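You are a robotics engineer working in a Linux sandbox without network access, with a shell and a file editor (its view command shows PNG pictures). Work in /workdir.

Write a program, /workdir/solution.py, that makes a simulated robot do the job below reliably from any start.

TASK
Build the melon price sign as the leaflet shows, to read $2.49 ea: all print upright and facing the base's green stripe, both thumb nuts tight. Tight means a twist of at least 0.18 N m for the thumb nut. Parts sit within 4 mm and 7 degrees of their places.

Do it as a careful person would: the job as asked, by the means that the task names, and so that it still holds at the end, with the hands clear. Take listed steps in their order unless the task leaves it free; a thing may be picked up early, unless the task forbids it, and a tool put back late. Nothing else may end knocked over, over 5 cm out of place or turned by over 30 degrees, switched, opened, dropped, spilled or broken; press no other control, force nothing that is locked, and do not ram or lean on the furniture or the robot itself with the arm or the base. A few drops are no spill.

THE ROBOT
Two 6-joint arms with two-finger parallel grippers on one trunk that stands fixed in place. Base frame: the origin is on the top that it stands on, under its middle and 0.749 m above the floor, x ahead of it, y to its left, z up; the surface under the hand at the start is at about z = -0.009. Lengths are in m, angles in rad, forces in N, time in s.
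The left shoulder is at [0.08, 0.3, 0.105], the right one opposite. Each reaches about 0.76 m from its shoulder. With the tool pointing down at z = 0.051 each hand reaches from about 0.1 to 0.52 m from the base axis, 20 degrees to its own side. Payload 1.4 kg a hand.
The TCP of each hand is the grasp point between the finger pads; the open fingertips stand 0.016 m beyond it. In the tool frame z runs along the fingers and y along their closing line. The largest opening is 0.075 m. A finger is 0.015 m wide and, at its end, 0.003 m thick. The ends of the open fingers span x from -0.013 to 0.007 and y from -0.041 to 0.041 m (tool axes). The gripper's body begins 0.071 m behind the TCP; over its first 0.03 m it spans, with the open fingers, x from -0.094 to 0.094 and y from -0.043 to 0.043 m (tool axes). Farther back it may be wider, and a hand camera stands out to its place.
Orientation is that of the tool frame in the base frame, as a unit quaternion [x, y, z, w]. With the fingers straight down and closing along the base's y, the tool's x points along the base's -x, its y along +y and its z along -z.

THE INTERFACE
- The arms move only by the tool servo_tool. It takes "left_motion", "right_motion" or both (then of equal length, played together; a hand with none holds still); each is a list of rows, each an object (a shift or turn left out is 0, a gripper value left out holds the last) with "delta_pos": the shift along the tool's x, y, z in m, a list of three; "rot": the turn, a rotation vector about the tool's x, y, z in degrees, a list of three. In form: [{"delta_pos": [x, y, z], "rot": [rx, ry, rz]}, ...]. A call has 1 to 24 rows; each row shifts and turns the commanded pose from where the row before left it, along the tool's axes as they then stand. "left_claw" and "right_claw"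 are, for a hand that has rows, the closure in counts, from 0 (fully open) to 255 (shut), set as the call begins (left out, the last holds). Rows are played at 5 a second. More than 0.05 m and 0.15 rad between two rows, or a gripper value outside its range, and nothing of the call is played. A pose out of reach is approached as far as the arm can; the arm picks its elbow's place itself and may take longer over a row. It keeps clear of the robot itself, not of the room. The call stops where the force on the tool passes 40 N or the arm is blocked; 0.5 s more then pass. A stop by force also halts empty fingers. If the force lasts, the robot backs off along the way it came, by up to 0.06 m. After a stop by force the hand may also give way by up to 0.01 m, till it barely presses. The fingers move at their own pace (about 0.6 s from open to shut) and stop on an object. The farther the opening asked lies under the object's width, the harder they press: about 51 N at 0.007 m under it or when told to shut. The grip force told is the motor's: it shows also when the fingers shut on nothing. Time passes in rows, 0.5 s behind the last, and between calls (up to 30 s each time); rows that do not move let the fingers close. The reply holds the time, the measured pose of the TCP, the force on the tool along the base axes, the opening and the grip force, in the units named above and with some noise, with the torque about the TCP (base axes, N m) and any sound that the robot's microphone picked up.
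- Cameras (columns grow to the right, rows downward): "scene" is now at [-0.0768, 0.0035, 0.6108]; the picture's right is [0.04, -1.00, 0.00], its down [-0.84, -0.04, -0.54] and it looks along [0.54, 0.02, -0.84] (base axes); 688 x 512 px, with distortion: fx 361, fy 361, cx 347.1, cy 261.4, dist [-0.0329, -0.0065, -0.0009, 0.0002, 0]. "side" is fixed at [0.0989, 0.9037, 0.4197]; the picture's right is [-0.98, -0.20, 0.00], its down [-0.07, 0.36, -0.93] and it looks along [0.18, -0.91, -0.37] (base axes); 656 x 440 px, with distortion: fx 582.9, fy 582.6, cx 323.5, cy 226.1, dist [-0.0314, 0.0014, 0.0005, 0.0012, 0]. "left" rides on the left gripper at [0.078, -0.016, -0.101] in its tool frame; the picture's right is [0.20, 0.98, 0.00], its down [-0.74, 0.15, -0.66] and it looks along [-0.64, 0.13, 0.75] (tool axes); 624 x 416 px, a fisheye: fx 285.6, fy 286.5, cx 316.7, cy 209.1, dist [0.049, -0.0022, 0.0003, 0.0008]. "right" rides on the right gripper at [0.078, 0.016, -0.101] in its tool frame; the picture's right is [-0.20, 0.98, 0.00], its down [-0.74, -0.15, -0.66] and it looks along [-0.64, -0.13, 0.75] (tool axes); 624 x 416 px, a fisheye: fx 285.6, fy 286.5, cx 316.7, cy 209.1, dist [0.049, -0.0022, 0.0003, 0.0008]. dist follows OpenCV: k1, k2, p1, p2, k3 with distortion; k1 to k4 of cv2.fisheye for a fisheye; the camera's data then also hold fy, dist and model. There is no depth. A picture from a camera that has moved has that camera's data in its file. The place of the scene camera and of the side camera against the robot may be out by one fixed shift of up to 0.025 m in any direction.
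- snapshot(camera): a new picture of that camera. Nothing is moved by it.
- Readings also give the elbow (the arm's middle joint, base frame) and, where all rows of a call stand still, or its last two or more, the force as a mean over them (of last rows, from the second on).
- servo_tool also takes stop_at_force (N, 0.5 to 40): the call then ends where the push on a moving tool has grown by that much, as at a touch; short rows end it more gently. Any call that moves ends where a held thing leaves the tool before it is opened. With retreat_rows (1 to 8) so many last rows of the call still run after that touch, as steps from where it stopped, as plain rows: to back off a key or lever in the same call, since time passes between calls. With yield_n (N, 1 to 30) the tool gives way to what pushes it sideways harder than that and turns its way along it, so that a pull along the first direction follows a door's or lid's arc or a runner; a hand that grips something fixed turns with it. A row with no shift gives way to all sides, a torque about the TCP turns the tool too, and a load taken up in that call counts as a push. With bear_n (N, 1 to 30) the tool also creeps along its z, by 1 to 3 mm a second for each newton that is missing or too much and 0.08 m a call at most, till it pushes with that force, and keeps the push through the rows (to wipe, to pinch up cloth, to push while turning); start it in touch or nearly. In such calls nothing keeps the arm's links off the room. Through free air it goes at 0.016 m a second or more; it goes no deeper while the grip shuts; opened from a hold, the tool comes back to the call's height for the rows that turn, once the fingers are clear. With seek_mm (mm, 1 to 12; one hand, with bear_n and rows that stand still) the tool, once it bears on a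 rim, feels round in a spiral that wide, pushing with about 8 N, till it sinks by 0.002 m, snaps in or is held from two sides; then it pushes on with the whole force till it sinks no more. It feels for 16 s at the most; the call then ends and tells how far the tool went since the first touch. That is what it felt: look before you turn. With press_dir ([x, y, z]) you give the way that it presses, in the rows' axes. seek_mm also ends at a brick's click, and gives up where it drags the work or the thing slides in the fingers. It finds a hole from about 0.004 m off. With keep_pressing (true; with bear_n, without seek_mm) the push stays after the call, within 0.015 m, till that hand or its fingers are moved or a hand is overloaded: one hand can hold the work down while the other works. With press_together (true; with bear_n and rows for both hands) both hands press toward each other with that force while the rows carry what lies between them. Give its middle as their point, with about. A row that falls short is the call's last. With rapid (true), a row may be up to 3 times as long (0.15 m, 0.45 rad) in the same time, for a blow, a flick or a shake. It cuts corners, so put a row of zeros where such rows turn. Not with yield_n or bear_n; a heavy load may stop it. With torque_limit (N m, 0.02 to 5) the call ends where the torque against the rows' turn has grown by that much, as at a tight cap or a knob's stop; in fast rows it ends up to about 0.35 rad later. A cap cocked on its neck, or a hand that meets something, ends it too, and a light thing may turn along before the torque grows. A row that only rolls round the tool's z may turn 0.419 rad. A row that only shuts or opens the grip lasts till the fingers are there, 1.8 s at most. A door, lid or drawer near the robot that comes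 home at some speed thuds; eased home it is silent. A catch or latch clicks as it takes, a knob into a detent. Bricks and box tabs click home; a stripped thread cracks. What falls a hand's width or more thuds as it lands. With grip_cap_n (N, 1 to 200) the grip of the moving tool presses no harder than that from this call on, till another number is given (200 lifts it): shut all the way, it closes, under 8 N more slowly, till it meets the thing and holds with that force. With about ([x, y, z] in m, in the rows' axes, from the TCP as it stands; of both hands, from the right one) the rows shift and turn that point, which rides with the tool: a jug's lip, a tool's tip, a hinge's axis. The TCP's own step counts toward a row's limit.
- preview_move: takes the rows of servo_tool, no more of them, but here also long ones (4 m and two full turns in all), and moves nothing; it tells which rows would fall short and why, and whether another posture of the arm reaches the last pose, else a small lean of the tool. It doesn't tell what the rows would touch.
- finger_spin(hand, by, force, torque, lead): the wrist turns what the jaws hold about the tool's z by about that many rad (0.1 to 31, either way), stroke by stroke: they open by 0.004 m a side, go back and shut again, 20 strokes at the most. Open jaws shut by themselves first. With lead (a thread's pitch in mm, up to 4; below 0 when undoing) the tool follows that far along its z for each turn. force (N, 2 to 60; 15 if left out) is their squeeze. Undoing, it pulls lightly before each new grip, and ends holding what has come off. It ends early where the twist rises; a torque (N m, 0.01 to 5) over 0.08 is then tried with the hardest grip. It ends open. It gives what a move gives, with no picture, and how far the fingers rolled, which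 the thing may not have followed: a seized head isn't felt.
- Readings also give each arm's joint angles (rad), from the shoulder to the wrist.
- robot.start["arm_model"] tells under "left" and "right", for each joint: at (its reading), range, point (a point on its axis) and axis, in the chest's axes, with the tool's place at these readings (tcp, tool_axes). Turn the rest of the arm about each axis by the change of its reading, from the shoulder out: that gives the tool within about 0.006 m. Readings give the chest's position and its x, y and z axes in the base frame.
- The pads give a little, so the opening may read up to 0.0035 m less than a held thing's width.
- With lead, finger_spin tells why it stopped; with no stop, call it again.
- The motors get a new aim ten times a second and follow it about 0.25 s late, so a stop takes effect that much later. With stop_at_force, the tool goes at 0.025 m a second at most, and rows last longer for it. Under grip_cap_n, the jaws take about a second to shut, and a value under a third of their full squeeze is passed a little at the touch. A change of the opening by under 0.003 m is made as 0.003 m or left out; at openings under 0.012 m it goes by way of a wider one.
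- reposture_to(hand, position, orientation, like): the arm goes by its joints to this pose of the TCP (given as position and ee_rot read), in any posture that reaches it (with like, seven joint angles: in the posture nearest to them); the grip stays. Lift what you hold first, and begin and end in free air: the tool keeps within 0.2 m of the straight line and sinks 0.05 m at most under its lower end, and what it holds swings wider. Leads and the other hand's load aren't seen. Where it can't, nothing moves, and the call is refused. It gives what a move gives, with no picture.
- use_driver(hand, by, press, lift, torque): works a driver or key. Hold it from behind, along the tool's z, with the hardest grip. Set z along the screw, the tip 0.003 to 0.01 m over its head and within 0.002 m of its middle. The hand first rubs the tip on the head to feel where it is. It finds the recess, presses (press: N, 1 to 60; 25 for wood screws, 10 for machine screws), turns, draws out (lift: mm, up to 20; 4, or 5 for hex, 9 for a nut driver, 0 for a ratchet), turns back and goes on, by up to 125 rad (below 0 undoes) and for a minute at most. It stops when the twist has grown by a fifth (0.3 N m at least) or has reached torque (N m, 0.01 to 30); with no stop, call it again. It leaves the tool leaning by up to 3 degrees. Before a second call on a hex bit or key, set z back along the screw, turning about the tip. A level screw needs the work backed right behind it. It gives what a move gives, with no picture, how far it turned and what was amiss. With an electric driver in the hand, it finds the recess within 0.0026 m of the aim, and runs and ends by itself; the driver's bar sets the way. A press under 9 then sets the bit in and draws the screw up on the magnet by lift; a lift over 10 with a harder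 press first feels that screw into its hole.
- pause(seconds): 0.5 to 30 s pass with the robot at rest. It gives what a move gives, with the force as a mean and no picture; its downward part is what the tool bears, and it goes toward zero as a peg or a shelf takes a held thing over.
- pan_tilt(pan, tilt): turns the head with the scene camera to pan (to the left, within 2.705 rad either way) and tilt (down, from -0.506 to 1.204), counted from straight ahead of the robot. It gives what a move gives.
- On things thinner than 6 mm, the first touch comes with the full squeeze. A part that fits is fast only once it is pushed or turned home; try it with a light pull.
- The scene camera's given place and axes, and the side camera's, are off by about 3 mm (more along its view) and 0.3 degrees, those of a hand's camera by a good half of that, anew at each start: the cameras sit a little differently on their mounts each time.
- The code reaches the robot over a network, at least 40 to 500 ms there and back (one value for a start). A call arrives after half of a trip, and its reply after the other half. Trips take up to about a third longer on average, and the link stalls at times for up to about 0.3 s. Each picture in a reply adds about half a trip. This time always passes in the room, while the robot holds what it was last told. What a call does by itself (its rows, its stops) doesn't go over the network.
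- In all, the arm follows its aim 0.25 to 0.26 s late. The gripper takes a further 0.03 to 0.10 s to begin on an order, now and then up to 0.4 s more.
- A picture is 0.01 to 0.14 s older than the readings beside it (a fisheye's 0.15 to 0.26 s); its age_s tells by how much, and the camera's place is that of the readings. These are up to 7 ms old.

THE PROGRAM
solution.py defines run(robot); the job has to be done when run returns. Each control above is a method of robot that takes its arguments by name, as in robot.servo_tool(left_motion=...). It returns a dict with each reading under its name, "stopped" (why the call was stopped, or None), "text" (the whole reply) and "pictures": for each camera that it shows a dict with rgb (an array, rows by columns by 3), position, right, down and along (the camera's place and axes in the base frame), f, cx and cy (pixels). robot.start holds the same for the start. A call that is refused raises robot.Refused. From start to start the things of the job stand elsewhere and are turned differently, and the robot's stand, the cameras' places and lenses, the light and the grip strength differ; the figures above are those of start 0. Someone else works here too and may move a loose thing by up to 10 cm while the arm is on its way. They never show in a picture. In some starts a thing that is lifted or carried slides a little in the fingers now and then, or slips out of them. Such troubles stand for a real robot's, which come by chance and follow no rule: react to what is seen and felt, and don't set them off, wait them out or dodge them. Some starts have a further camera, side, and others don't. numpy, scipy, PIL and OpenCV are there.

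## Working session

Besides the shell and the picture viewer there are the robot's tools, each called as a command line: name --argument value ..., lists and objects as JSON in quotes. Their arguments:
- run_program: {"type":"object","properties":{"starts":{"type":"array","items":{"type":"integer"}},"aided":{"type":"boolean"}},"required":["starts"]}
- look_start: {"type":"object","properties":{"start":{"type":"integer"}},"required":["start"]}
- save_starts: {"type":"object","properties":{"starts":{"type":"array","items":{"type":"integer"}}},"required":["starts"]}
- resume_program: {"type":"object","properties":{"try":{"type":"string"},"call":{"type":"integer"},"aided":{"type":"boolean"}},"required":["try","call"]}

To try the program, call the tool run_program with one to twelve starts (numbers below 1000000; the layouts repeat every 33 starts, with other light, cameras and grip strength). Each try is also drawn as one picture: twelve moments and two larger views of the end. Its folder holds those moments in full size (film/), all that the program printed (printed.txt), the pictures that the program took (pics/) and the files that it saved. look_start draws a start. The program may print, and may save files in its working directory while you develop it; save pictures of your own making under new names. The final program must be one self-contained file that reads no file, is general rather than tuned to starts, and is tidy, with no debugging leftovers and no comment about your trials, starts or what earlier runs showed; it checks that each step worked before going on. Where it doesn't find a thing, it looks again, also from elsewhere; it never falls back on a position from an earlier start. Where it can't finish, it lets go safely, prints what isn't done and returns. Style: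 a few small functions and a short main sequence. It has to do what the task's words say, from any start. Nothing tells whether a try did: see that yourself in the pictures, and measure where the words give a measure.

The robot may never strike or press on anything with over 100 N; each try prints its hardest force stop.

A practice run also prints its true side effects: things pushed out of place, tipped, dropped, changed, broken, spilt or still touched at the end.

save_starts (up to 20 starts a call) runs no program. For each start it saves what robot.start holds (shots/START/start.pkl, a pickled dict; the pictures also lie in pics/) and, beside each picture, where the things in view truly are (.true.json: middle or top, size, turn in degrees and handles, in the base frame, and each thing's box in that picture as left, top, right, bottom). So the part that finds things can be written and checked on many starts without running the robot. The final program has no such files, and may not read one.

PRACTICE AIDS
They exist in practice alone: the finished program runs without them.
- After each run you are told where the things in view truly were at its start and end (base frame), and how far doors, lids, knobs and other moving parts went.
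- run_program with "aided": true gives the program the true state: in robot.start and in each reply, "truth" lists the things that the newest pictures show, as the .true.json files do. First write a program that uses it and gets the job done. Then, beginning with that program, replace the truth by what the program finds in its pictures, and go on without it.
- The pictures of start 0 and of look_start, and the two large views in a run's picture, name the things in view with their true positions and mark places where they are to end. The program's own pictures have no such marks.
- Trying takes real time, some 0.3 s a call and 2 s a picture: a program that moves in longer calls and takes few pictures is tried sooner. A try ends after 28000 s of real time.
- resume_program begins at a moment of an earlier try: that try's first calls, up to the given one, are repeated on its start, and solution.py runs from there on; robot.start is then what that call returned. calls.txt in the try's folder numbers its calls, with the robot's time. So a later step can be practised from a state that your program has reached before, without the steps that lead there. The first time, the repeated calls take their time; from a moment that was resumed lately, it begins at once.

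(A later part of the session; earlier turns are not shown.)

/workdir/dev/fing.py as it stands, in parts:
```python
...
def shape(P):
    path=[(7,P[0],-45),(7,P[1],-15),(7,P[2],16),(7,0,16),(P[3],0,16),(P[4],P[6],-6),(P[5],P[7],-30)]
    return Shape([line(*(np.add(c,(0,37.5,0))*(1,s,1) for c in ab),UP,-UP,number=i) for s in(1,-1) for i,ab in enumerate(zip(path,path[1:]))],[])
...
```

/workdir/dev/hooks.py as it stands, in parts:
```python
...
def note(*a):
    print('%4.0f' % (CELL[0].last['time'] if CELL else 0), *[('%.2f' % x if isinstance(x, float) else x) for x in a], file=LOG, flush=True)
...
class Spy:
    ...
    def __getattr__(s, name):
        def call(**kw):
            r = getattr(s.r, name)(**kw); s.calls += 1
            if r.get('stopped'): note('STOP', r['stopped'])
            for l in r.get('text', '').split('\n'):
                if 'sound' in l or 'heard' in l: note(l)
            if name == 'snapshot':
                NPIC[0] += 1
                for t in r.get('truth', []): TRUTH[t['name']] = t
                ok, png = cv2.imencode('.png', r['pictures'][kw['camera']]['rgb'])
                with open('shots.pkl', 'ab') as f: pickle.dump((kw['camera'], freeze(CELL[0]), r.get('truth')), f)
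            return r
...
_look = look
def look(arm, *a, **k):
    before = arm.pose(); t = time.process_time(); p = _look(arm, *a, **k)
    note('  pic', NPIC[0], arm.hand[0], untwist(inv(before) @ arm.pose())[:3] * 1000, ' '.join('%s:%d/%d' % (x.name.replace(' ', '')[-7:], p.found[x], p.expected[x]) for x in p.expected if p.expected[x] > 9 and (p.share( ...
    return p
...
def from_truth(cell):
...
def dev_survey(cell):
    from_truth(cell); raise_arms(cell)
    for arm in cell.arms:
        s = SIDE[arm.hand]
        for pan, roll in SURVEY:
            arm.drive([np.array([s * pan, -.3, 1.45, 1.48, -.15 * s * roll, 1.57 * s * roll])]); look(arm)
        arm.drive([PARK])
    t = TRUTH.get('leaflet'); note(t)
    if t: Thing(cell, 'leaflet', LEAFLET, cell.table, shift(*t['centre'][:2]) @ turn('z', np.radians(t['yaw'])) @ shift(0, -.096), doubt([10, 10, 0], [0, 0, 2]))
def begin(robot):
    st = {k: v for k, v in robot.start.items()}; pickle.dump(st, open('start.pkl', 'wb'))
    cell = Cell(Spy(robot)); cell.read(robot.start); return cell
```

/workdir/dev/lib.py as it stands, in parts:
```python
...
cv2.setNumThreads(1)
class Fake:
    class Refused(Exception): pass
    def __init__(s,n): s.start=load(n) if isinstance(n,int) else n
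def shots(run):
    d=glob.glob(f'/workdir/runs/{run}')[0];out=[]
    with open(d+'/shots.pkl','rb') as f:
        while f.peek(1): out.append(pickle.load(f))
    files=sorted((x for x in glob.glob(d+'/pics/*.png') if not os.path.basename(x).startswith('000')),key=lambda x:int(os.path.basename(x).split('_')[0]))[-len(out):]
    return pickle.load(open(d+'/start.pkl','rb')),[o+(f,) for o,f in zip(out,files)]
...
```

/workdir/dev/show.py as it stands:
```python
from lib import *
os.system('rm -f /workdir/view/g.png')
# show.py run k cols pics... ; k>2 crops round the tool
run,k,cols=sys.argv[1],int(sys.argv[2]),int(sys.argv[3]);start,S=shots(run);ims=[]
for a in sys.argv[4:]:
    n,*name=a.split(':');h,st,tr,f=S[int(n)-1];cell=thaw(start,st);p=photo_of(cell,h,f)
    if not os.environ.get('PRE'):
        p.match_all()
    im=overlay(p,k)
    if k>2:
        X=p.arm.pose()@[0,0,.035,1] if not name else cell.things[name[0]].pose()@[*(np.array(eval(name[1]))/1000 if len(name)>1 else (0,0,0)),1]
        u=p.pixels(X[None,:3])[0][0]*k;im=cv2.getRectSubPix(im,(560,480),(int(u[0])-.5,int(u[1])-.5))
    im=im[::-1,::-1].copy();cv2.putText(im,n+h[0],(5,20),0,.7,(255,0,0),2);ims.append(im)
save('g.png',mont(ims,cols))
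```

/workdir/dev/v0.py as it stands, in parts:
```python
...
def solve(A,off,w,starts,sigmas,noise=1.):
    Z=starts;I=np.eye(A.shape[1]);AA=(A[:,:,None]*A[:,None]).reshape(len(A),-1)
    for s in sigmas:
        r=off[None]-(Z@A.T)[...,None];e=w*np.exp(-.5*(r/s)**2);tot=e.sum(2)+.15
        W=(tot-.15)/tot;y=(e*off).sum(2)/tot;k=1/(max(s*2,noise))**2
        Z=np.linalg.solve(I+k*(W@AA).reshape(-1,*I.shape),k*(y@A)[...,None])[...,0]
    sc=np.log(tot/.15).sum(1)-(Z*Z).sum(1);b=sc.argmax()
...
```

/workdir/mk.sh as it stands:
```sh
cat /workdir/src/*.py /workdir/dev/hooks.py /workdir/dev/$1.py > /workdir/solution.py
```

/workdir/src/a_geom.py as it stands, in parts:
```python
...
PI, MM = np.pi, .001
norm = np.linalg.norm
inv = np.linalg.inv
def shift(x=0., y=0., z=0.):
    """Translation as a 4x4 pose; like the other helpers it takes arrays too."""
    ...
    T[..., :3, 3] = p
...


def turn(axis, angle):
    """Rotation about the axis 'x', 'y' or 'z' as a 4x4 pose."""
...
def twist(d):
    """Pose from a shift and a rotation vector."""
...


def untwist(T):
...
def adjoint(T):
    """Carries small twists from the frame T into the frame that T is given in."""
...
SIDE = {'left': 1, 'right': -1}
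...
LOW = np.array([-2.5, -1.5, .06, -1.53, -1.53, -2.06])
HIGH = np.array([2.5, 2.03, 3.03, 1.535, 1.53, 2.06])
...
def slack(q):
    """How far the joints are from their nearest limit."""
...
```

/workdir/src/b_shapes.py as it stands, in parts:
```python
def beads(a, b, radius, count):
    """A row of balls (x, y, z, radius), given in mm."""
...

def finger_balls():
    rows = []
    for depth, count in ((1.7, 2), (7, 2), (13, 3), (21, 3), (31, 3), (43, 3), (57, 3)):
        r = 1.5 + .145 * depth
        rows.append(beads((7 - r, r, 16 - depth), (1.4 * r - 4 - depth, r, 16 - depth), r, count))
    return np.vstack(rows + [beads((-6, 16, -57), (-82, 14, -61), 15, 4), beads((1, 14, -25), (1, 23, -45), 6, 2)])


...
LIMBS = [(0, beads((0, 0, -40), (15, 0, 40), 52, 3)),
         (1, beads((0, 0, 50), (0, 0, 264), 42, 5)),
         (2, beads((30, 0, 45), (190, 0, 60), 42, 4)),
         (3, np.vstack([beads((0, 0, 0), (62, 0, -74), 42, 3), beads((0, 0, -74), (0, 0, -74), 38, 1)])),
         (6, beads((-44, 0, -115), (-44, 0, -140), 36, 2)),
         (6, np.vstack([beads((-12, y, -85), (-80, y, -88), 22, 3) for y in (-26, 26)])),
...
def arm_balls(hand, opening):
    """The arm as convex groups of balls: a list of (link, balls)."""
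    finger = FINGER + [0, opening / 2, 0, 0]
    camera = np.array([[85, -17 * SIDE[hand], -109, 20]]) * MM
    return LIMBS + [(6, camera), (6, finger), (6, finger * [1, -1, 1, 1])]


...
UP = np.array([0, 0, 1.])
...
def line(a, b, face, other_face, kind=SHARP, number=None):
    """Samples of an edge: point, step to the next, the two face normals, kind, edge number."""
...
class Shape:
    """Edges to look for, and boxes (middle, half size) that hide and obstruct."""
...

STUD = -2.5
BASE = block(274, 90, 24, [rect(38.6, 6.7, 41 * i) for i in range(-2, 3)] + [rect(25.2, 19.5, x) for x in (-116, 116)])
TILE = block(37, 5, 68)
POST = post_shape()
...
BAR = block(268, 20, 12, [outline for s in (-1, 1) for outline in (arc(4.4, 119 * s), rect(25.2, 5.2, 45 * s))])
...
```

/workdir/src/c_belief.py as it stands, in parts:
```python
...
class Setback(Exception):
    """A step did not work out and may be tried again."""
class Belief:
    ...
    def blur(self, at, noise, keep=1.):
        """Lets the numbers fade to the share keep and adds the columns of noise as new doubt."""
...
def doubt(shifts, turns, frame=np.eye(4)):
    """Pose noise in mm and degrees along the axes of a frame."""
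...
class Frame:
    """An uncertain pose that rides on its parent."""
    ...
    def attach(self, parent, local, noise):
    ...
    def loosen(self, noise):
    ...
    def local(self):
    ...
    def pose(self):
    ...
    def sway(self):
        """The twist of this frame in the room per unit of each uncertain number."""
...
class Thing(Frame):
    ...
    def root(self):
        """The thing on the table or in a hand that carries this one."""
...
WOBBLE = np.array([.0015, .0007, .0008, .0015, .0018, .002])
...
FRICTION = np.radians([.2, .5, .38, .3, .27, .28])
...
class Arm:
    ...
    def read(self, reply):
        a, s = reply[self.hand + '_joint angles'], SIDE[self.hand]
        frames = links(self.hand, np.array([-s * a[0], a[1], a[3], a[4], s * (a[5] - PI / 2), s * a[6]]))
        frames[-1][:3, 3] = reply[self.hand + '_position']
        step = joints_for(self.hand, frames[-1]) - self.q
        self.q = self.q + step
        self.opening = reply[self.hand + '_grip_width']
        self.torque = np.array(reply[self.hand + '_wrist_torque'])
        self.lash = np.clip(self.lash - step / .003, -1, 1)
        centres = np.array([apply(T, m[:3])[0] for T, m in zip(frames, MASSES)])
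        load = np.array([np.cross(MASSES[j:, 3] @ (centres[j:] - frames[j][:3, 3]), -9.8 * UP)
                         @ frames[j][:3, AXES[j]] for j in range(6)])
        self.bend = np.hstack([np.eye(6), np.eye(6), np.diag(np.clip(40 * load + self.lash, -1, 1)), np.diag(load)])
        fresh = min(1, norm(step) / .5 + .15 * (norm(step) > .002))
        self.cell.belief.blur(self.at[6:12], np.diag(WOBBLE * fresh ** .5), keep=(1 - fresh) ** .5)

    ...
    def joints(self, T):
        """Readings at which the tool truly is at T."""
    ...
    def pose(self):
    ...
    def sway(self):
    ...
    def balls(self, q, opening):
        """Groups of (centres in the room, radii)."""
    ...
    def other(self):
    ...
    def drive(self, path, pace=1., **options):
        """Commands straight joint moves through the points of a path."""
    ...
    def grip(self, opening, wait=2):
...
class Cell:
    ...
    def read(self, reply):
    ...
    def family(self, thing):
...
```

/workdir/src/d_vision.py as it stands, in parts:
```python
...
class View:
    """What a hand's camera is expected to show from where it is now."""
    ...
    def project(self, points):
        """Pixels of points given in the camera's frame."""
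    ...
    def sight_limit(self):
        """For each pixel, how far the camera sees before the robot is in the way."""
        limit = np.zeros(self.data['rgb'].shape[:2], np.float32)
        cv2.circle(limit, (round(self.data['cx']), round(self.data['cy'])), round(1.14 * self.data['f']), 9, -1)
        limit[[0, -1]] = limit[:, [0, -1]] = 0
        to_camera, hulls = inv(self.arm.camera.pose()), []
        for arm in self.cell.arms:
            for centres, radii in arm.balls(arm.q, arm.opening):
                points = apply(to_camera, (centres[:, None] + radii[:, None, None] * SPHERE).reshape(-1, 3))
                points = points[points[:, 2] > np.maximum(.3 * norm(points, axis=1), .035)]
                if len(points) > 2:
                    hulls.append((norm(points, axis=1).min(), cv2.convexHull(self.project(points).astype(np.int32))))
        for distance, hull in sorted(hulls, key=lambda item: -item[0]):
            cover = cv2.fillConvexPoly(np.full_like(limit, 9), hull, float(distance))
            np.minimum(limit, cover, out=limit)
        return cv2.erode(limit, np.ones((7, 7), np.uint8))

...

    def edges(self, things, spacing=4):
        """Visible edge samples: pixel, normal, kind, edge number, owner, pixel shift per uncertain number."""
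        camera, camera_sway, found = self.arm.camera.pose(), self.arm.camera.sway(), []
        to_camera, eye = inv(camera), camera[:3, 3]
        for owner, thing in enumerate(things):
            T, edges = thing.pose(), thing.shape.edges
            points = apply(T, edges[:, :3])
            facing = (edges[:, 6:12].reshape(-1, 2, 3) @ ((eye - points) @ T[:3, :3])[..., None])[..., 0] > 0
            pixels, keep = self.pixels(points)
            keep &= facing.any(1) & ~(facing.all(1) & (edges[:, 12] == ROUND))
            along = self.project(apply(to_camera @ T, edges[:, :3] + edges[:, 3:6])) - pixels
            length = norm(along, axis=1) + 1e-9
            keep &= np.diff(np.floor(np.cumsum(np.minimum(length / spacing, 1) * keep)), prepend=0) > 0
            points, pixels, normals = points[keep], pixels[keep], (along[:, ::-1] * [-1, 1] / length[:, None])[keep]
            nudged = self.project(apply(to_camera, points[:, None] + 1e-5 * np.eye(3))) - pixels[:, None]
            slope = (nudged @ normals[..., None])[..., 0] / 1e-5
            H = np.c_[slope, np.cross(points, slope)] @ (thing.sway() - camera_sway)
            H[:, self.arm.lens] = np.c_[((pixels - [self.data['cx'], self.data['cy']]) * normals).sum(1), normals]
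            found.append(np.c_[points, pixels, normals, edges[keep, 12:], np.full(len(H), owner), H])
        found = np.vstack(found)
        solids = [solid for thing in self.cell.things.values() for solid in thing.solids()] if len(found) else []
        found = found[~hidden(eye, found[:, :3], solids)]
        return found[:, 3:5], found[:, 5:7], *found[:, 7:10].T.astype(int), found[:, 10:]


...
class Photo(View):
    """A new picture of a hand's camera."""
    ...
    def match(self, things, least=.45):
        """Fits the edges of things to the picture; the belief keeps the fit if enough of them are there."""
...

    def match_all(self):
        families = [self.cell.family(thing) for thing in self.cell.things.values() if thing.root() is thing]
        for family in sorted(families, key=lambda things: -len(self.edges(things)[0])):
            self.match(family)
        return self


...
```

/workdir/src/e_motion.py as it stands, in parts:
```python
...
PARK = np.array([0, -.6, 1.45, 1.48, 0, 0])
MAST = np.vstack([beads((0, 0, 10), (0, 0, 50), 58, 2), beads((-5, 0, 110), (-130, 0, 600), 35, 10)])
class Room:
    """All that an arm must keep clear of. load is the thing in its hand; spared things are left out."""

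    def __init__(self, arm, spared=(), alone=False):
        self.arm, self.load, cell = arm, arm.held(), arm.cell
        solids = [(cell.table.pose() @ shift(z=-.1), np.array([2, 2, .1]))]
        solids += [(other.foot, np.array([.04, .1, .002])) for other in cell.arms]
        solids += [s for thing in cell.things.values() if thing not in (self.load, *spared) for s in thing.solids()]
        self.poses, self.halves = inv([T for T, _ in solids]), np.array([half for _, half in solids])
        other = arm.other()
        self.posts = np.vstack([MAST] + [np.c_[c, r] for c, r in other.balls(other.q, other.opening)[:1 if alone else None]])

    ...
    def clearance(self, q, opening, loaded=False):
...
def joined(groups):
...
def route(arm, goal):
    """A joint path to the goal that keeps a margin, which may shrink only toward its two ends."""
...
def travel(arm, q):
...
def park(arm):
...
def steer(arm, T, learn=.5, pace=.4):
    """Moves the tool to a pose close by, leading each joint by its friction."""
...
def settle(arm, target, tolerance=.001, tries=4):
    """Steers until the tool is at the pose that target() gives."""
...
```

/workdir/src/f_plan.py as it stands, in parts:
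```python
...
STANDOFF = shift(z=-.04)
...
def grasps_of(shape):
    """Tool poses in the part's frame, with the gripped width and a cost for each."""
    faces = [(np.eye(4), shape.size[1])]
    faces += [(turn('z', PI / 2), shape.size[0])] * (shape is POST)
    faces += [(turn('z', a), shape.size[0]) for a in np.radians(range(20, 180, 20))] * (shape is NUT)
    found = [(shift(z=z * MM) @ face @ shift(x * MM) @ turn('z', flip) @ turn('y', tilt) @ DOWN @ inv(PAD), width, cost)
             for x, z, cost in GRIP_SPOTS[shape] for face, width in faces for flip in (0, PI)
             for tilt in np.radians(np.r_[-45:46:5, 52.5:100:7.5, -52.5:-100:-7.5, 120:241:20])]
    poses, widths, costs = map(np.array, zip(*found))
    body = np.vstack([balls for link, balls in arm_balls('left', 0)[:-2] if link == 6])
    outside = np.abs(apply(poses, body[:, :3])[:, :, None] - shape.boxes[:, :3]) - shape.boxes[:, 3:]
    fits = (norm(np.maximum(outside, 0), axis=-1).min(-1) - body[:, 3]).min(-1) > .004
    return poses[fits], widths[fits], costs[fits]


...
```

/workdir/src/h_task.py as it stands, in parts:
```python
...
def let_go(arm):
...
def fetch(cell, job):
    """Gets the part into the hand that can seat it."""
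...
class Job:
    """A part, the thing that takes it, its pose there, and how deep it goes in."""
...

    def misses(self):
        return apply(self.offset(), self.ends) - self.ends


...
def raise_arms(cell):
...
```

```bash
cd /workdir; cat > dev/ed.py <<'E'
import glob
def _f(k): return glob.glob(f'/workdir/src/{k}_*.py')[0] if len(k)==1 else k
def sub(k,a,b,n=1):
    f=_f(k);s=open(f).read();assert s.count(a)>=1 and (n==0 or s.count(a)==n),(s.count(a),a);open(f,'w').write(s.replace(a,b))
def between(k,a,b,new):
    f=_f(k);s=open(f).read();assert s.count(a)==1,(s.count(a),a);i=s.index(a);j=s.index(b,i+1) if b else len(s);open(f,'w').write(s[:i]+new+s[j:])
E
cd dev; python3 - <<'E'
from ed import *
between('b','def finger_balls','LIMBS =','''def finger_balls(depths):
    """Balls that fill a finger at these distances from its tip."""
    radii = np.interp(depths, [0, 31, 61], [1.4, 4.5, 11])
    return np.vstack([beads((7 - r, r, 16 - d), (1.3 * r - 5 - .88 * d, r, 16 - d), r, 2 + (d > 10))
                      for d, r in zip(depths, radii)])


FINGER = [finger_balls([1.5, 7, 13, 21, 31]),
          np.vstack([finger_balls([32, 44, 58]), beads((-6, 15, -57), (-82, 14, -61), 15, 4)])]
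''')
between('b','    finger = FINGER +','\n\n# ----','''    camera = np.array([[85, -17 * SIDE[hand], -109, 20]]) * MM
    return LIMBS + [(6, camera)] + [(6, (balls + [0, opening / 2, 0, 0]) * [1, s, 1, 1]) for balls in FINGER for s in (1, -1)]
''')
sub('b','STUD = -2.5\n','''FINGER_OUTLINE = np.array([(7, 59.2, -45), (7, 46.4, -15), (7, 40, 16), (7, 37.5, 16), (-4.9, 37.5, 16),
                           (-23.8, 37.8, -6), (-45.7, 39.5, -30)])
OPEN_FINGERS = Shape([line(a * [1, s, 1], b * [1, s, 1], UP, -UP)
                      for a, b in zip(FINGER_OUTLINE, FINGER_OUTLINE[1:]) for s in (1, -1)], [])
STUD = -2.5
''')
sub('f',"arm_balls('left', 0)[:-2]","arm_balls('left', 0)[:-4]")
between('c',"        fresh = min(1","\n    def miss",'''        fresh = min(1, norm(step) / .5)
        self.cell.belief.blur(self.at[6:12], np.diag(WOBBLE) * (fresh + .2 * (norm(step) > .001)) ** .5, (1 - fresh) ** .5)
''')
sub('d',"np.ones((7, 7), np.uint8))","np.ones((5, 5), np.uint8))")
sub('d',"self.project(points).astype(np.int32)","self.project(points).round().astype(np.int32)")
sub('d',"def edges(self, things, spacing=4):","def edges(self, things):")
sub('d',"np.minimum(length / spacing, 1)","np.minimum(length / (2 if thing.parent in self.cell.arms else 4), 1)")
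between('d',"    def match_all(self):","\n\ndef look",'''    def match_loosely(self, thing, things, noise):
        """Like match, but lets the thing have moved by the noise where that explains clearly more edges."""
        belief, outcomes = self.cell.belief, []
        prior = belief.mean, belief.cov
        for handicap in (0, 3):
            belief.mean, belief.cov = prior
            thing.loosen(noise * bool(handicap))
            share, count = self.match(things), sum(self.expected[t] for t in things)
            missing = (1 - share) * count * (1.3 if handicap else 1) + handicap
            if not handicap or (share > .6 and count > .7 * outcomes[0][1] > 15):
                outcomes.append((missing, count, belief.mean, belief.cov, self.expected.copy(), self.found.copy()))
            if missing < 4 or count < 25:
                break
        _, _, belief.mean, belief.cov, self.expected, self.found = min(outcomes, key=lambda outcome: outcome[0])
        if len(outcomes) > 1 and outcomes[1][0] < outcomes[0][0]:
            note('   moved', thing.name, [o[:2] for o in outcomes], 1000 * (belief.mean - prior[0])[thing.at])

    def match_all(self):
        roots = [thing for thing in self.cell.things.values() if thing.root() is thing]
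        sizes = {thing: len(self.edges(self.cell.family(thing))[0]) for thing in roots}
        for thing in sorted(filter(sizes.get, roots), key=sizes.get, reverse=True):
            if thing.parent in self.cell.arms:
                self.match_loosely(thing, [thing], doubt([3, .2, 3], [.7, 4, .7], inv(thing.local())))
            else:
                self.match(self.cell.family(thing))
        return self
''')
sub('e',"def __init__(self, arm, spared=(), alone=False):","def __init__(self, arm, spared=(), postures=None):")
sub('e','''load is the thing in its hand; spared things are left out."""','''Spared things are left out; postures are those of the other arm."""''')
between('e',"        self.posts = np.vstack","\n    def gaps",'''        groups = other.balls(other.q, 0)[:1]
        groups += [group for q in ([other.q] if postures is None else postures) for group in other.balls(q, other.opening)]
        self.posts = np.vstack([MAST, np.column_stack(joined(groups))])
''')
between('e',"def travel(arm, q)","def park",'''def travel(arm, q):
    path = [arm.q] + route(arm, np.clip(q, LOW, HIGH))
    arm.bias *= .3
    arm.drive(path[1:-1] + [np.clip(path[-1] + lead(arm, path[-1] - path[-2]), LOW, HIGH)])


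def lead(arm, step):
    """How far the command must run ahead for the joints to make this step against their friction."""
    return FRICTION * np.clip(step / .002, -1, 1) + arm.bias


''')
between('e',"def steer(","def settle",'''def steer(arm, T, pace=.4):
    """Moves the tool in a straight line to a pose close by."""
    move, ahead = untwist(inv(arm.pose()) @ T), lead(arm, arm.joints(T) - arm.q)
    shares = np.linspace(0, 1, int(max(norm(move[:3]) / .015, norm(move[3:]) / .13)) + 2)[1:]
    arm.drive([np.clip(arm.joints(arm.pose() @ twist(move * u)) + ahead, LOW, HIGH) for u in shares], pace)


def learn(arm, T, gain=.4):
    """Remembers by how much the joints fell short of the tool pose T."""
    arm.bias = np.clip(arm.bias + gain * (arm.joints(T) - arm.q), -.015, .015)


''')
sub('e',"        steer(arm, target())\n","        steer(arm, target())\n        learn(arm, target())\n")
sub('f',"alone=True","postures=[]")
sub('h',"alone=True","postures=[]",0)
sub('h',"[part], True)","[part], [])",0)
sub('f',"job.depth + .012","job.depth + job.rise")
open('/workdir/src/f_plan.py','a').write('''

def viewpoints(arm, focus, postures=None):
    """Readings at which the arm is well clear and its camera has the point in view."""
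    random, count = arm.cell.random, 6000
    cameras = np.tile(np.eye(4), (count, 1, 1))
    cameras[:, :3, :3] = Rotation.from_quat(random.normal(size=(count, 4))).as_matrix()
    aside = turn('y', random.uniform(-.6, .6, count)) @ turn('x', random.uniform(-.5, -.1, count))
    q = arm.joints(shift(*focus) @ cameras @ shift(z=-random.uniform(.14, .36, count)) @ aside @ inv(arm.camera.local()))
    q = q[(slack(q) > .08) & (np.abs(q[:, 4]) < 1.2) & (q[:, 2] > .5)]
    return q[Room(arm, postures=postures).clearance(q, .075) > .025]


def doubt_after(arm, q, things, wanted):
    """Variance left in the wanted combinations of numbers after a picture of things from the readings q."""
    here, arm.q = arm.q, q
    *_, numbers, _, H = View(arm).edges(things)
    arm.q = here
    cov = 9 * arm.cell.belief.cov + 1e-6 * np.eye(H.shape[1])
    information = inv(cov) + H.T / (.2 + .06 * np.bincount(numbers)[numbers]) @ H
    return np.trace(wanted @ np.linalg.solve(information, wanted.T))


def take_view(arm, things, focus, wanted, postures=None):
    """Moves the empty hand to where its camera tells most about the wanted numbers."""
    choices = viewpoints(arm, focus, postures)[:60]
    if not len(choices):
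        raise Setback(f'no view of the {things[0].name}')
    arm.grip(.075, wait=1)
    travel(arm, min(choices, key=lambda q: doubt_after(arm, q, things, wanted)))


def point_sway(frame, point):
    """How a point of the room that rides on the frame shifts with the uncertain numbers."""
    return (adjoint(shift(*-point)) @ frame.sway())[:3]
''')
between('h',"class Job:","SURVEY = ",'''class Job:
    """A part and its way in: marks are where its two ends enter, as (thing, x, z); depth is how far it then sinks."""

    def __init__(self, part, marks, half, depth, rise=.02, turns=(0,)):
        self.part, self.marks, self.half, self.depth, self.rise, self.turns = part, marks, half, depth, rise, turns
        self.turn, self.long, self.cameras = 0, half > .1, []

    def mouth(self, end=0):
        """The frame where the end -1 or 1 of the part, or its middle, enters."""
        frames = [host.pose() @ shift(x, 0, z) for host, x, z in self.marks]
        a, b = (T[:3, 3] for T in frames)
        y = np.cross(frames[0][:3, 2] + frames[1][:3, 2], b - a)
        axes = np.transpose([b - a, y, np.cross(b - a, y)])
        T = shift(*(a + b + end * (b - a)) / 2)
        T[:3, :3] = axes / norm(axes, axis=0)
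        return T

    def seat(self):
        return self.mouth() @ shift(z=-self.depth)

    def foot(self, end=0):
        return turn('z', -self.turn) @ shift(end * self.half)

    def miss(self, end=0):
        """Where that end of the part is against its mouth."""
        return (inv(self.mouth(end)) @ self.part.pose() @ self.foot(end))[:3, 3]

    def tool(self, offset, end=0):
        """The tool pose that holds that end at an offset from its mouth."""
        return self.mouth(end) @ offset @ inv(self.part.local() @ self.foot(end))


def watch(job):
    """Looks at the part and its seat, both of which may have given a little."""
    arm = job.part.parent
    job.part.loosen(doubt([.1, 0, .1], [.05, .3 if job.long else .1, .05], inv(job.part.local())))
    shake(arm.cell)
    for camera in job.cameras:
        look(camera)
    note('     ', job.miss(-1) * 1000, job.miss(1) * 1000, arm.cell.last[arm.hand + '_contact_force'], 'sd',
         1000 * np.sqrt(np.diag((lambda Q: Q @ arm.cell.belief.cov @ Q.T)(wanted(job)))))


def shake(cell):
    """The parts of the sign sit loosely and may have rocked."""
    for thing in cell.family(cell.things['base']):
        thing.loosen(doubt([.05, .05, 0], [0, 0, .02]) if thing.shape is BASE else
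                     doubt(.05, [1 if thing.shape is TILE else .2, .2 if thing.shape is POST else .05, .05]))


def wanted(job):
    rows = []
    for end, (host, _, _) in zip((-1, 1), job.marks):
        point = job.mouth(end)[:3, 3]
        rows.append(job.mouth()[:3, :3].T @ (point_sway(job.part, point) - point_sway(host, point)))
    return np.vstack(rows)


def call_watcher(arm, job):
    """Brings the other hand's camera to watch the part go in."""
    postures = [arm.q] + [arm.joints(job.tool(shift(z=z)) @ back) for z in (0, -job.depth) for back in (np.eye(4), STANDOFF)]
    things = [job.part] + arm.cell.family(job.marks[0][0])
    take_view(arm.other(), things, job.mouth()[:3, 3], wanted(job) * np.tile([.5, 1, .4], 2)[:, None], postures)
    job.cameras = [arm, arm.other()]


def enter(arm, job, end=0, slant=np.eye(4)):
    """Lines an end of the part up over its mouth and lowers it; tells whether it went in."""
    def hover(height):
        steer(arm, job.tool(shift(z=height) @ slant, end))
        learn(arm, job.tool(shift(z=job.miss(end)[2]) @ slant, end))

    def astray():
        return max(np.abs((job.miss(e) - slant[:3, 3])[:2] * [.4 if end else 1, 1]).max() for e in ([end] if end else [-1, 1]))

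    for attempt in range(5):
        for _ in range(3):
            hover(.003)
            if astray() < .0005:
                break
        watch(job)
        if astray() < .0006:
            break
    height = min(job.miss(end)[2], .003)
    while job.miss(end)[2] > -.003:
        if job.miss(end)[2] - height > (.004 if end else .007):
            return False
        height -= .002
        note('down', height * 1000)
        hover(height)
        watch(job)
    return True


def push_home(arm, job):
    height = job.miss()[2]
    while job.miss()[2] - height < .007 and height > -job.depth - .012:
        height = min(height, job.miss()[2]) - (.012 if height > .02 - job.depth else .004)
        steer(arm, job.tool(shift(z=height)), pace=.15)
        note('push', height * 1000, job.miss() * 1000)
        if job.long:
            watch(job)
    watch(job)
    return job.miss()[2] < .003 - job.depth


def seat(arm, job):
    park(arm.other())
    travel(arm, arm.joints(job.tool(shift(z=job.rise))))
    job.cameras = [arm]
    watch(job)
    settle(arm, lambda: job.tool(shift(z=job.rise)), .002)
    first = int(np.sign((inv(job.mouth()) @ arm.camera.pose())[0, 3]))
    steps = [(end, shift(-.002 * end * (job.part.shape is not BAR)) @ turn('y', .052 * first)) for end in (first, -first)]
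    if job.long:
        steer(arm, job.tool(shift(z=.008) @ steps[0][1], first))
        call_watcher(arm, job)
        watch(job)
    for step in steps if job.long else [()]:
        note('STEP', step[:1])
        if not any(enter(arm, job, *step) for _ in range(5)):
            raise Setback(f'the {job.part.name} does not go in')
    if not push_home(arm, job):
        raise Setback(f'the {job.part.name} sticks')
    host = job.marks[0][0].root() if job.long else job.marks[0][0]
    job.part.attach(host, inv(host.pose()) @ job.seat() @ turn('z', job.turn), doubt(1, 1))
    let_go(arm)
    for _ in range(9):
        shake(arm.cell)
    for camera in job.cameras:
        look(camera)
    note('SITS', job.miss(-1) * 1000, job.miss(1) * 1000)


def jobs_of(things):
    base, bar, posts = things['base'], things['cross bar'], [things['post 1'], things['post 2']]

    def into(name, host, x, half, depth, **options):
        return Job(things[name], [(host, x + end * half, host.shape.size[2]) for end in (-1, 1)], abs(half), depth, **options)

    jobs = [into(f'tile {sign}', base, .041 * (i - 2), .018, .012, rise=.07) for i, sign in enumerate(['$', '2.', '4', '9', 'ea'])]
    jobs += [into('post 1', base, -.116, .012, .019, rise=.07), into('post 2', base, .116, -.012, .019, rise=.07)]
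    jobs += [Job(things[name], [(post, .0057, .143) for post in posts], .1103, depth, rise=.03)
             for name, depth in (('origin strip', .0665), ('name panel', .049))]
    jobs += [Job(bar, [(post, STUD * MM, .166) for post in posts], .119, .023, turns=(0, PI))]
    jobs += [Job(things[f'nut {i + 1}'], [(post, STUD * MM + x, .166) for x in (-MM, MM)], MM, .011,
                 turns=np.radians(range(0, 360, 30))) for i, post in enumerate(posts)]
    return jobs + [into('melon topper', bar, -.045, .012, .009), into('star topper', bar, .045, .012, .009)]


''')
sub('h','''        arm.drive([np.r_[arm.q[0], .1, 1.2, 1.45, 0, 0], PARK])
''','''        arm.drive([np.r_[arm.q[0], .1, 1.2, 1.45, 0, 0], PARK])


def calibrate_camera(arm):
    """Places the camera against its own open fingers."""
    photo, fingers = Photo(arm), Frame(arm.cell.belief, arm, np.eye(4), doubt(.2, .2))
    photo.limit[:], fingers.shape = 9, OPEN_FINGERS
    photo.match([fingers], least=.6)
''')
sub('hooks.py',"    from_truth(cell); raise_arms(cell)","    [calibrate_camera(a) for a in cell.arms]; from_truth(cell); raise_arms(cell)")
sub('hooks.py',"                ok, png = cv2.imencode('.png', r['pictures'][kw['camera']]['rgb'])\n","")
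sub('hooks.py',"    if t: Thing(cell, 'leaflet'","    if 0: Thing(cell, 'leaflet'")
sub('lib.py',"class Fake:","def note(*a): pass\nclass Fake:")
E
cat > m1.py <<'E'
def run(robot):
    cell = begin(robot); dev_survey(cell); J = jobs_of(cell.things)
    for job in J[:2] + J[5:10]:
        seat(fetch(cell, job), job)
E
cd ..; sh mk.sh m1; python3 - <<'E'
import sys;sys.path.insert(0,'dev')
from lib import *
st,S=shots('011_start20');print([len(s[2] or []) for s in S[:14]],set(t['name'] for s in S[:14] for t in s[2] or []))
E
```

```text
[16, 16, 16, 16, 16, 16, 16, 16, 16, 16, 16, 16, 16, 16] {'three tile', 'dollar tile', 'origin strip', 'cross bar', 'thumb nut', 'five tile', 'grooved post', 'four tile', 'name panel', 'two tile', 'sign base', 'melon topper', 'nine tile', 'each tile', 'star topper'}
  File "<stdin>", line 187
    """Brings the other hand's camera to watch the part go in."""
                            ^
SyntaxError: unterminated string literal (detected at line 187)
```

run_program --starts '[20,0,29,8]' --aided true

```text
start 20: the program crashed; ended at 267 s after 278 calls; force stops 0; side effects: sign post0 is still touched; picture: runs/012_start20/film.png
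truly, at the start (base frame, m): sign base middle [0.293, -0.047, 0.005], turned -104.0 degrees; nine tile middle [0.196, 0.352, 0.033], turned -77.0 degrees; dollar tile middle [0.208, 0.299, 0.033], turned -77.0 degrees; two tile middle [0.232, 0.194, 0.033], turned -77.0 degrees; each tile middle [0.276, 0.315, 0.065], turned -77.0 degrees; four tile middle [0.288, 0.262, 0.065], turned -77.0 degrees; grooved post middle [0.445, 0.318, 0.081], turned -88.0 degrees; grooved post middle [0.447, 0.258, 0.081], turned -88.0 degrees; origin strip middle [0.449, -0.247, 0.002], turned 104.0 degrees; name panel middle [0.259, -0.404, 0.021], turned -108.0 degrees; cross bar middle [0.364, -0.41, -0.001], turned -95.0 degrees; melon topper middle [0.451, 0.106, 0.03], turned -88.0 degrees; star topper middle [0.449, 0.188, 0.042], turned -88.0 degrees; thumb nut middle [0.158, 0.043, 0.001], turned -63.0 degrees; thumb nut middle [0.149, -0.102, 0.001], turned -176.0 degrees; three tile middle [0.3, 0.209, 0.065], turned -77.0 degrees
truly, at the end (base frame, m): sign base middle [0.293, -0.047, 0.005], turned -104.0 degrees; nine tile middle [0.196, 0.352, 0.033], turned -77.0 degrees; dollar tile middle [0.312, 0.032, 0.039], turned -104.0 degrees; two tile middle [0.303, -0.007, 0.039], turned -104.0 degrees; each tile middle [0.276, 0.315, 0.065], turned -77.0 degrees; four tile middle [0.288, 0.262, 0.065], turned -77.0 degrees; grooved post middle [0.322, 0.066, 0.103], turned -106.0 degrees; grooved post middle [0.446, 0.258, 0.081], turned -88.0 degrees; origin strip middle [0.449, -0.247, 0.002], turned 104.0 degrees; name panel middle [0.259, -0.404, 0.021], turned -108.0 degrees; cross bar middle [0.364, -0.41, -0.001], turned -95.0 degrees; melon topper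 middle [0.451, 0.106, 0.03], turned -88.0 degrees; star topper middle [0.449, 0.188, 0.042], turned -88.0 degrees; thumb nut middle [0.158, 0.043, 0.001], turned -63.0 degrees; thumb nut middle [0.149, -0.102, 0.001], turned -176.0 degrees; three tile middle [0.3, 0.209, 0.065], turned -77.0 degrees
Traceback (most recent call last):
  File "solution.py", line 1076, in run
    seat(fetch(cell, job), job)
    ~~~~^^^^^^^^^^^^^^^^^^^^^^^
  File "solution.py", line 978, in seat
    raise Setback(f'the {job.part.name} does not go in')
<run_path>.Setback: the post 1 does not go in

start 0: the program crashed; ended at 221 s after 205 calls; force stops 0; side effects: sign two is still touched; picture: runs/012_start0/film.png
truly, at the start (base frame, m): sign base middle [0.295, -0.009, 0.003], turned 85.0 degrees; nine tile middle [0.243, 0.394, 0.031], turned -103.0 degrees; dollar tile middle [0.231, 0.341, 0.031], turned -103.0 degrees; two tile middle [0.206, 0.236, 0.031], turned -103.0 degrees; each tile middle [0.299, 0.325, 0.063], turned -103.0 degrees; four tile middle [0.287, 0.273, 0.063], turned -103.0 degrees; grooved post middle [0.497, 0.311, 0.079], turned -106.0 degrees; grooved post middle [0.48, 0.253, 0.079], turned -106.0 degrees; origin strip middle [0.418, -0.369, 0.0], turned -92.0 degrees; name panel middle [0.343, -0.301, 0.018], turned -81.0 degrees; cross bar middle [0.54, -0.326, -0.003], turned 104.0 degrees; melon topper middle [0.437, 0.107, 0.028], turned -106.0 degrees; star topper middle [0.46, 0.186, 0.039], turned -106.0 degrees; thumb nut middle [0.161, -0.209, -0.002], turned -155.0 degrees; thumb nut middle [0.399, -0.043, -0.002], turned 59.0 degrees; five tile middle [0.311, 0.378, 0.063], turned -103.0 degrees
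truly, at the end (base frame, m): sign base middle [0.295, -0.009, 0.003], turned 85.0 degrees; nine tile middle [0.243, 0.394, 0.031], turned -103.0 degrees; dollar tile middle [0.287, -0.09, 0.037], turned 85.0 degrees; two tile middle [0.291, -0.048, 0.057], turned 85.0 degrees; each tile middle [0.299, 0.325, 0.063], turned -103.0 degrees; four tile middle [0.287, 0.273, 0.063], turned -103.0 degrees; grooved post middle [0.497, 0.311, 0.079], turned -106.0 degrees; grooved post middle [0.48, 0.253, 0.079], turned -106.0 degrees; origin strip middle [0.418, -0.369, 0.0], turned -92.0 degrees; name panel middle [0.343, -0.301, 0.018], turned -81.0 degrees; cross bar middle [0.54, -0.326, -0.003], turned 104.0 degrees; melon topper middle [0.437, 0.107, 0.028], turned -106.0 degrees; star topper middle [0.46, 0.186, 0.039], turned -106.0 degrees; thumb nut middle [0.161, -0.209, -0.002], turned -155.0 degrees; thumb nut middle [0.399, -0.043, -0.002], turned 59.0 degrees; three tile middle [0.275, 0.22, 0.063], turned -103.0 degrees
Traceback (most recent call last):
  File "solution.py", line 1076, in run
    seat(fetch(cell, job), job)
    ~~~~^^^^^^^^^^^^^^^^^^^^^^^
  File "solution.py", line 978, in seat
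    raise Setback(f'the {job.part.name} does not go in')
<run_path>.Setback: the tile 2. does not go in

start 29: the program crashed; ended at 676 s after 496 calls; force stops 0; side effects: sign post1 is still touched; picture: runs/012_start29/film.png
truly, at the start (base frame, m): sign base middle [0.263, -0.046, 0.003], turned 87.0 degrees; nine tile middle [0.236, 0.323, 0.031], turned -76.0 degrees; dollar tile middle [0.249, 0.27, 0.031], turned -76.0 degrees; two tile middle [0.274, 0.165, 0.031], turned -76.0 degrees; each tile middle [0.317, 0.287, 0.063], turned -76.0 degrees; four tile middle [0.329, 0.234, 0.063], turned -76.0 degrees; grooved post middle [0.495, 0.372, 0.079], turned -108.0 degrees; grooved post middle [0.476, 0.315, 0.079], turned -108.0 degrees; origin strip middle [0.145, -0.258, 0.0], turned -99.0 degrees; name panel middle [0.299, -0.33, 0.018], turned -97.0 degrees; cross bar middle [0.506, -0.347, -0.003], turned -147.0 degrees; melon topper middle [0.428, 0.17, 0.028], turned -108.0 degrees; star topper middle [0.454, 0.248, 0.039], turned -108.0 degrees; thumb nut middle [0.406, -0.009, -0.002], turned 93.0 degrees; thumb nut middle [0.503, 0.064, -0.002], turned 96.0 degrees; five tile middle [0.304, 0.339, 0.063], turned -76.0 degrees
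truly, at the end (base frame, m): sign base middle [0.263, -0.046, 0.003], turned 87.0 degrees; nine tile middle [0.236, 0.323, 0.031], turned -76.0 degrees; dollar tile middle [0.259, -0.127, 0.037], turned 87.0 degrees; two tile middle [0.261, -0.087, 0.037], turned 87.0 degrees; each tile middle [0.317, 0.287, 0.063], turned -76.0 degrees; four tile middle [0.329, 0.234, 0.063], turned -76.0 degrees; grooved post middle [0.257, -0.162, 0.079], turned 87.0 degrees; grooved post middle [0.27, 0.071, 0.098], turned -94.0 degrees; origin strip middle [0.145, -0.258, 0.0], turned -99.0 degrees; name panel middle [0.299, -0.33, 0.018], turned -97.0 degrees; cross bar middle [0.506, -0.347, -0.003], turned -147.0 degrees; melon topper middle [0.428, 0.17, 0.028], turned -108.0 degrees; star topper middle [0.454, 0.248, 0.039], turned -108.0 degrees; thumb nut middle [0.406, -0.009, -0.002], turned 93.0 degrees; thumb nut middle [0.503, 0.064, -0.002], turned 96.0 degrees; three tile middle [0.342, 0.182, 0.063], turned -76.0 degrees
Traceback (most recent call last):
  File "solution.py", line 1076, in run
    seat(fetch(cell, job), job)
    ~~~~^^^^^^^^^^^^^^^^^^^^^^^
  File "solution.py", line 978, in seat
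    raise Setback(f'the {job.part.name} does not go in')
<run_path>.Setback: the post 2 does not go in

start 8: the program crashed; ended at 307 s after 244 calls; force stops 0; side effects: sign post0 is still touched; picture: runs/012_start8/film.png
truly, at the start (base frame, m): sign base middle [0.257, -0.149, 0.005], turned -87.0 degrees; nine tile middle [0.222, 0.219, 0.033], turned -91.0 degrees; dollar tile middle [0.221, 0.165, 0.033], turned -91.0 degrees; two tile middle [0.219, 0.057, 0.033], turned -91.0 degrees; each tile middle [0.291, 0.164, 0.065], turned -91.0 degrees; four tile middle [0.29, 0.11, 0.065], turned -91.0 degrees; grooved post middle [0.384, 0.15, 0.081], turned -89.0 degrees; grooved post middle [0.385, 0.09, 0.081], turned -89.0 degrees; origin strip middle [0.23, -0.484, 0.01], turned -127.0 degrees; name panel middle [0.27, -0.514, 0.02], turned -127.0 degrees; cross bar middle [0.406, -0.38, -0.001], turned -87.0 degrees; melon topper middle [0.388, -0.062, 0.03], turned -89.0 degrees; star topper middle [0.386, 0.02, 0.041], turned -89.0 degrees; thumb nut middle [0.375, -0.147, 0.0], turned 75.0 degrees; thumb nut middle [0.118, -0.124, 0.0], turned -83.0 degrees; five tile middle [0.292, 0.218, 0.065], turned -91.0 degrees
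truly, at the end (base frame, m): sign base middle [0.257, -0.149, 0.005], turned -87.0 degrees; nine tile middle [0.222, 0.219, 0.033], turned -91.0 degrees; dollar tile middle [0.253, -0.066, 0.039], turned -87.0 degrees; two tile middle [0.255, -0.108, 0.039], turned -87.0 degrees; each tile middle [0.291, 0.164, 0.065], turned -91.0 degrees; four tile middle [0.29, 0.11, 0.065], turned -91.0 degrees; grooved post middle [0.251, -0.033, 0.105], turned -89.0 degrees; grooved post middle [0.385, 0.09, 0.081], turned -89.0 degrees; origin strip middle [0.23, -0.484, 0.01], turned -127.0 degrees; name panel middle [0.27, -0.514, 0.02], turned -127.0 degrees; cross bar middle [0.406, -0.38, -0.001], turned -87.0 degrees; melon topper middle [0.388, -0.062, 0.03], turned -89.0 degrees; star topper middle [0.386, 0.02, 0.041], turned -89.0 degrees; thumb nut middle [0.375, -0.147, 0.0], turned 75.0 degrees; thumb nut middle [0.118, -0.124, 0.0], turned -83.0 degrees; three tile middle [0.289, 0.056, 0.065], turned -91.0 degrees
Traceback (most recent call last):
  File "solution.py", line 1076, in run
    seat(fetch(cell, job), job)
    ~~~~^^^^^^^^^^^^^^^^^^^^^^^
  File "solution.py", line 978, in seat
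    raise Setback(f'the {job.part.name} does not go in')
<run_path>.Setback: the post 1 does not go in
```

```bash
ls -t /tmp/bash_jobs.*/ | head -3; for d in $(ls -td /tmp/bash_jobs.*/* | head -3); do ls $d; done; grep -rl "finger_balls(depths)" /tmp 2>/dev/null | head; grep -h PLAN /workdir/runs/012_start29/log.txt
```

```text
2215fda488a8
pid
stderr
stdout
waiter
  86 PLAN tile $ call 46 [('left', [0.0, 0.057], -10)] 0.07
 111 PLAN tile $ call 64 [('left', [0.001, 0.057], -9), ('right', [0.0, 0.012], -120), ('left', [0.0, 0.057], -15)] 0.61
 150 PLAN tile $ call 88 [('right', [0.001, 0.011], -120), ('left', [0.0, 0.057], -15)] 0.70
 181 PLAN tile $ call 109 [('left', [-0.0, 0.056], -15)] 0.05
 292 PLAN tile 2. call 204 [('left', [0.0, 0.057], 10), ('right', [0.0, 0.012], -140), ('left', [0.0, 0.057], -20)] 0.70
 318 PLAN tile 2. call 223 [('left', [-0.001, 0.057], 11), ('right', [0.0, 0.012], -140), ('left', [0.0, 0.057], -30)] 0.60
 350 PLAN tile 2. call 245 [('right', [0.001, 0.012], -140), ('left', [0.0, 0.057], -15)] 0.70
 386 PLAN tile 2. call 269 [('left', [0.001, 0.057], -14)] 0.05
 445 PLAN post 1 call 315 [('left', [0.0, 0.095], -25)] 0.10
 475 PLAN post 1 call 334 [('left', [0.001, 0.095], -25)] 0.07
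 540 PLAN post 2 call 385 [('left', [0.0, 0.095], -10)] 0.09
 567 PLAN post 2 call 403 [('left', [-0.0, 0.095], -10)] 0.07
```

```bash
cd /workdir; grep -A60 "PLAN post 1" runs/012_start20/log.txt | sed -n '6,40p' | cut -c1-120; grep -n "pic" runs/012_start8/log.txt | tail -1;  grep -n "pic" runs/012_start29/log.txt | tail -1; grep -A9 "PLAN tile . call 64" runs/012_start29/log.txt | cut -c1-100; cd dev; python3 show.py 012_start20 3 3 "43:post 1" "50:post 1" "58:post 1"
```

```text
 195 PLAN post 1 call 185 [('left', [0.0, 0.125], -14)] 0.06
 200   pic 45 l [ 0.6 -1.1  0.2] base:212/243 post1:122/144 mepanel:3/12
 200 line [ 3.8 -4.5 27.3  3.8 -4.5 27.3]
 204   pic 46 l [ 0.2 -0.2  0.1] base:210/246 post1:129/146
 204 line [ 1.4 -0.6 22.5  1.4 -0.7 22.6]
 208   pic 47 l [0.  0.3 0.1] base:206/247 post1:132/145
 208 line [-1.2 -1.  21.2 -1.2 -0.9 21.1]
 212   pic 48 l [ 0.  -0.3 -0.2] base:204/240 post1:131/146
 212 line [ 0.   1.4 23.3  0.   1.4 23.3]
 215   pic 49 l [-0.   0.1 -0. ] base:209/246 post1:133/143
 215 line [-1.1 -0.2 21.6 -1.1 -0.1 21.6]
 219   pic 50 l [ 0.1  0.1 -0.2] base:211/246 post1:132/143
 219 line [ 0.  -0.2 22.2  0.  -0.2 22.2]
 220 down 2.00 [-0.5  0.3 21.5 -0.5  0.3 21.5] [0.9, -2.1, 0.7]
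 221 down 4.00 [-0.2  0.1 20.  -0.2  0.1 20. ] [1.8, -1.6, 0.1]
 222 down 6.00 [ 0.4  1.2 17.1  0.4  1.2 17.2] [-0.2, 0.3, 1.7]
 222 down 6.00 [ 0.5  0.9 17.   0.5  0.9 17. ] [0.9, -1.1, 4.5]
 223   pic 51 l [-0.1  0.2 -0.2] base:209/248 post1:132/147
 223 end [ 0.2 -0.7 17.1  0.2 -0.7 17.2]
 226   pic 52 l [ 0.3 -0.3  0.8] base:200/235 post1:134/145
 226 line [-0.8 -1.5 19.  -0.8 -1.4 19. ]
 228   pic 53 l [0.3 0.1 0.1] base:204/238 post1:118/146
 228 line [-0.2 -0.3 22.3 -0.2 -0.2 22.3]
 229 down 2.00 [ 0.2  1.  20.8  0.2  1.  20.8] [-1.1, 3.0, -3.7]
 230 down 2.00 [ 0.9  1.3 21.   0.9  1.3 21. ] [2.1, -1.8, -0.8]
 231 down 4.00 [ 1.2  1.6 20.8  1.2  1.7 20.9] [3.3, -2.7, 2.2]
 231 down 6.00 [ 1.1  1.7 20.7  1.1  1.7 20.8] [2.2, -2.1, 3.1]
 232   pic 54 l [-0.3  0.2 -0.3] base:202/240 post1:134/147
 232 end [ 0.7  3.6 21.5  0.7  3.7 21.6]
 235   pic 55 l [-0.  -0.2 -0.1] base:204/240 post1:135/146 mepanel:4/10
 235 line [-0.5  0.5 23.9 -0.5  0.5 23.9]
 238   pic 56 l [ 0.5 -0.3  0.2] base:208/247 post1:134/146 mepanel:2/10
 238 line [ 0.1 -0.7 21.6  0.1 -0.7 21.5]
 242   pic 57 l [ 0.2  0.1 -0.1] base:207/244 post1:134/146
 242 line [-0.8 -0.3 21.5 -0.8 -0.2 21.4]
120: 305   pic 55 l [0.1 0.2 0.1] base:116/144 post1:77/84
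235: 674   pic 108 l [ 0.2  0.2 -0.1] base:330/378 post2:74/80
 111 PLAN tile $ call 64 [('left', [0.001, 0.057], -9), ('right', [0.0, 0.012], -120), ('left', [0.0
 122   pic 19 l [-0.9  0.3 -0.6] base:39/45 tile$:47/47
 130   pic 20 r [-0.3 -0.6 -0.2] tile$:45/61
 133   pic 21 r [-0.  -0.1  0. ] tile$:45/63
 138   pic 22 r [0.6 0.3 0.3] tile$:43/59
 150   pic 23 r [-0.  0. -0.] 
 150 PLAN tile $ call 88 [('right', [0.001, 0.011], -120), ('left', [0.0, 0.057], -15)] 0.70
 158   pic 24 r [0.6 0.8 0.1] tile$:5/11
 164   pic 25 l [-0.3  0.1 -0.2] tile$:66/70
 169   pic 26 l [ 0.  -0.1  0. ] tile$:69/70
```

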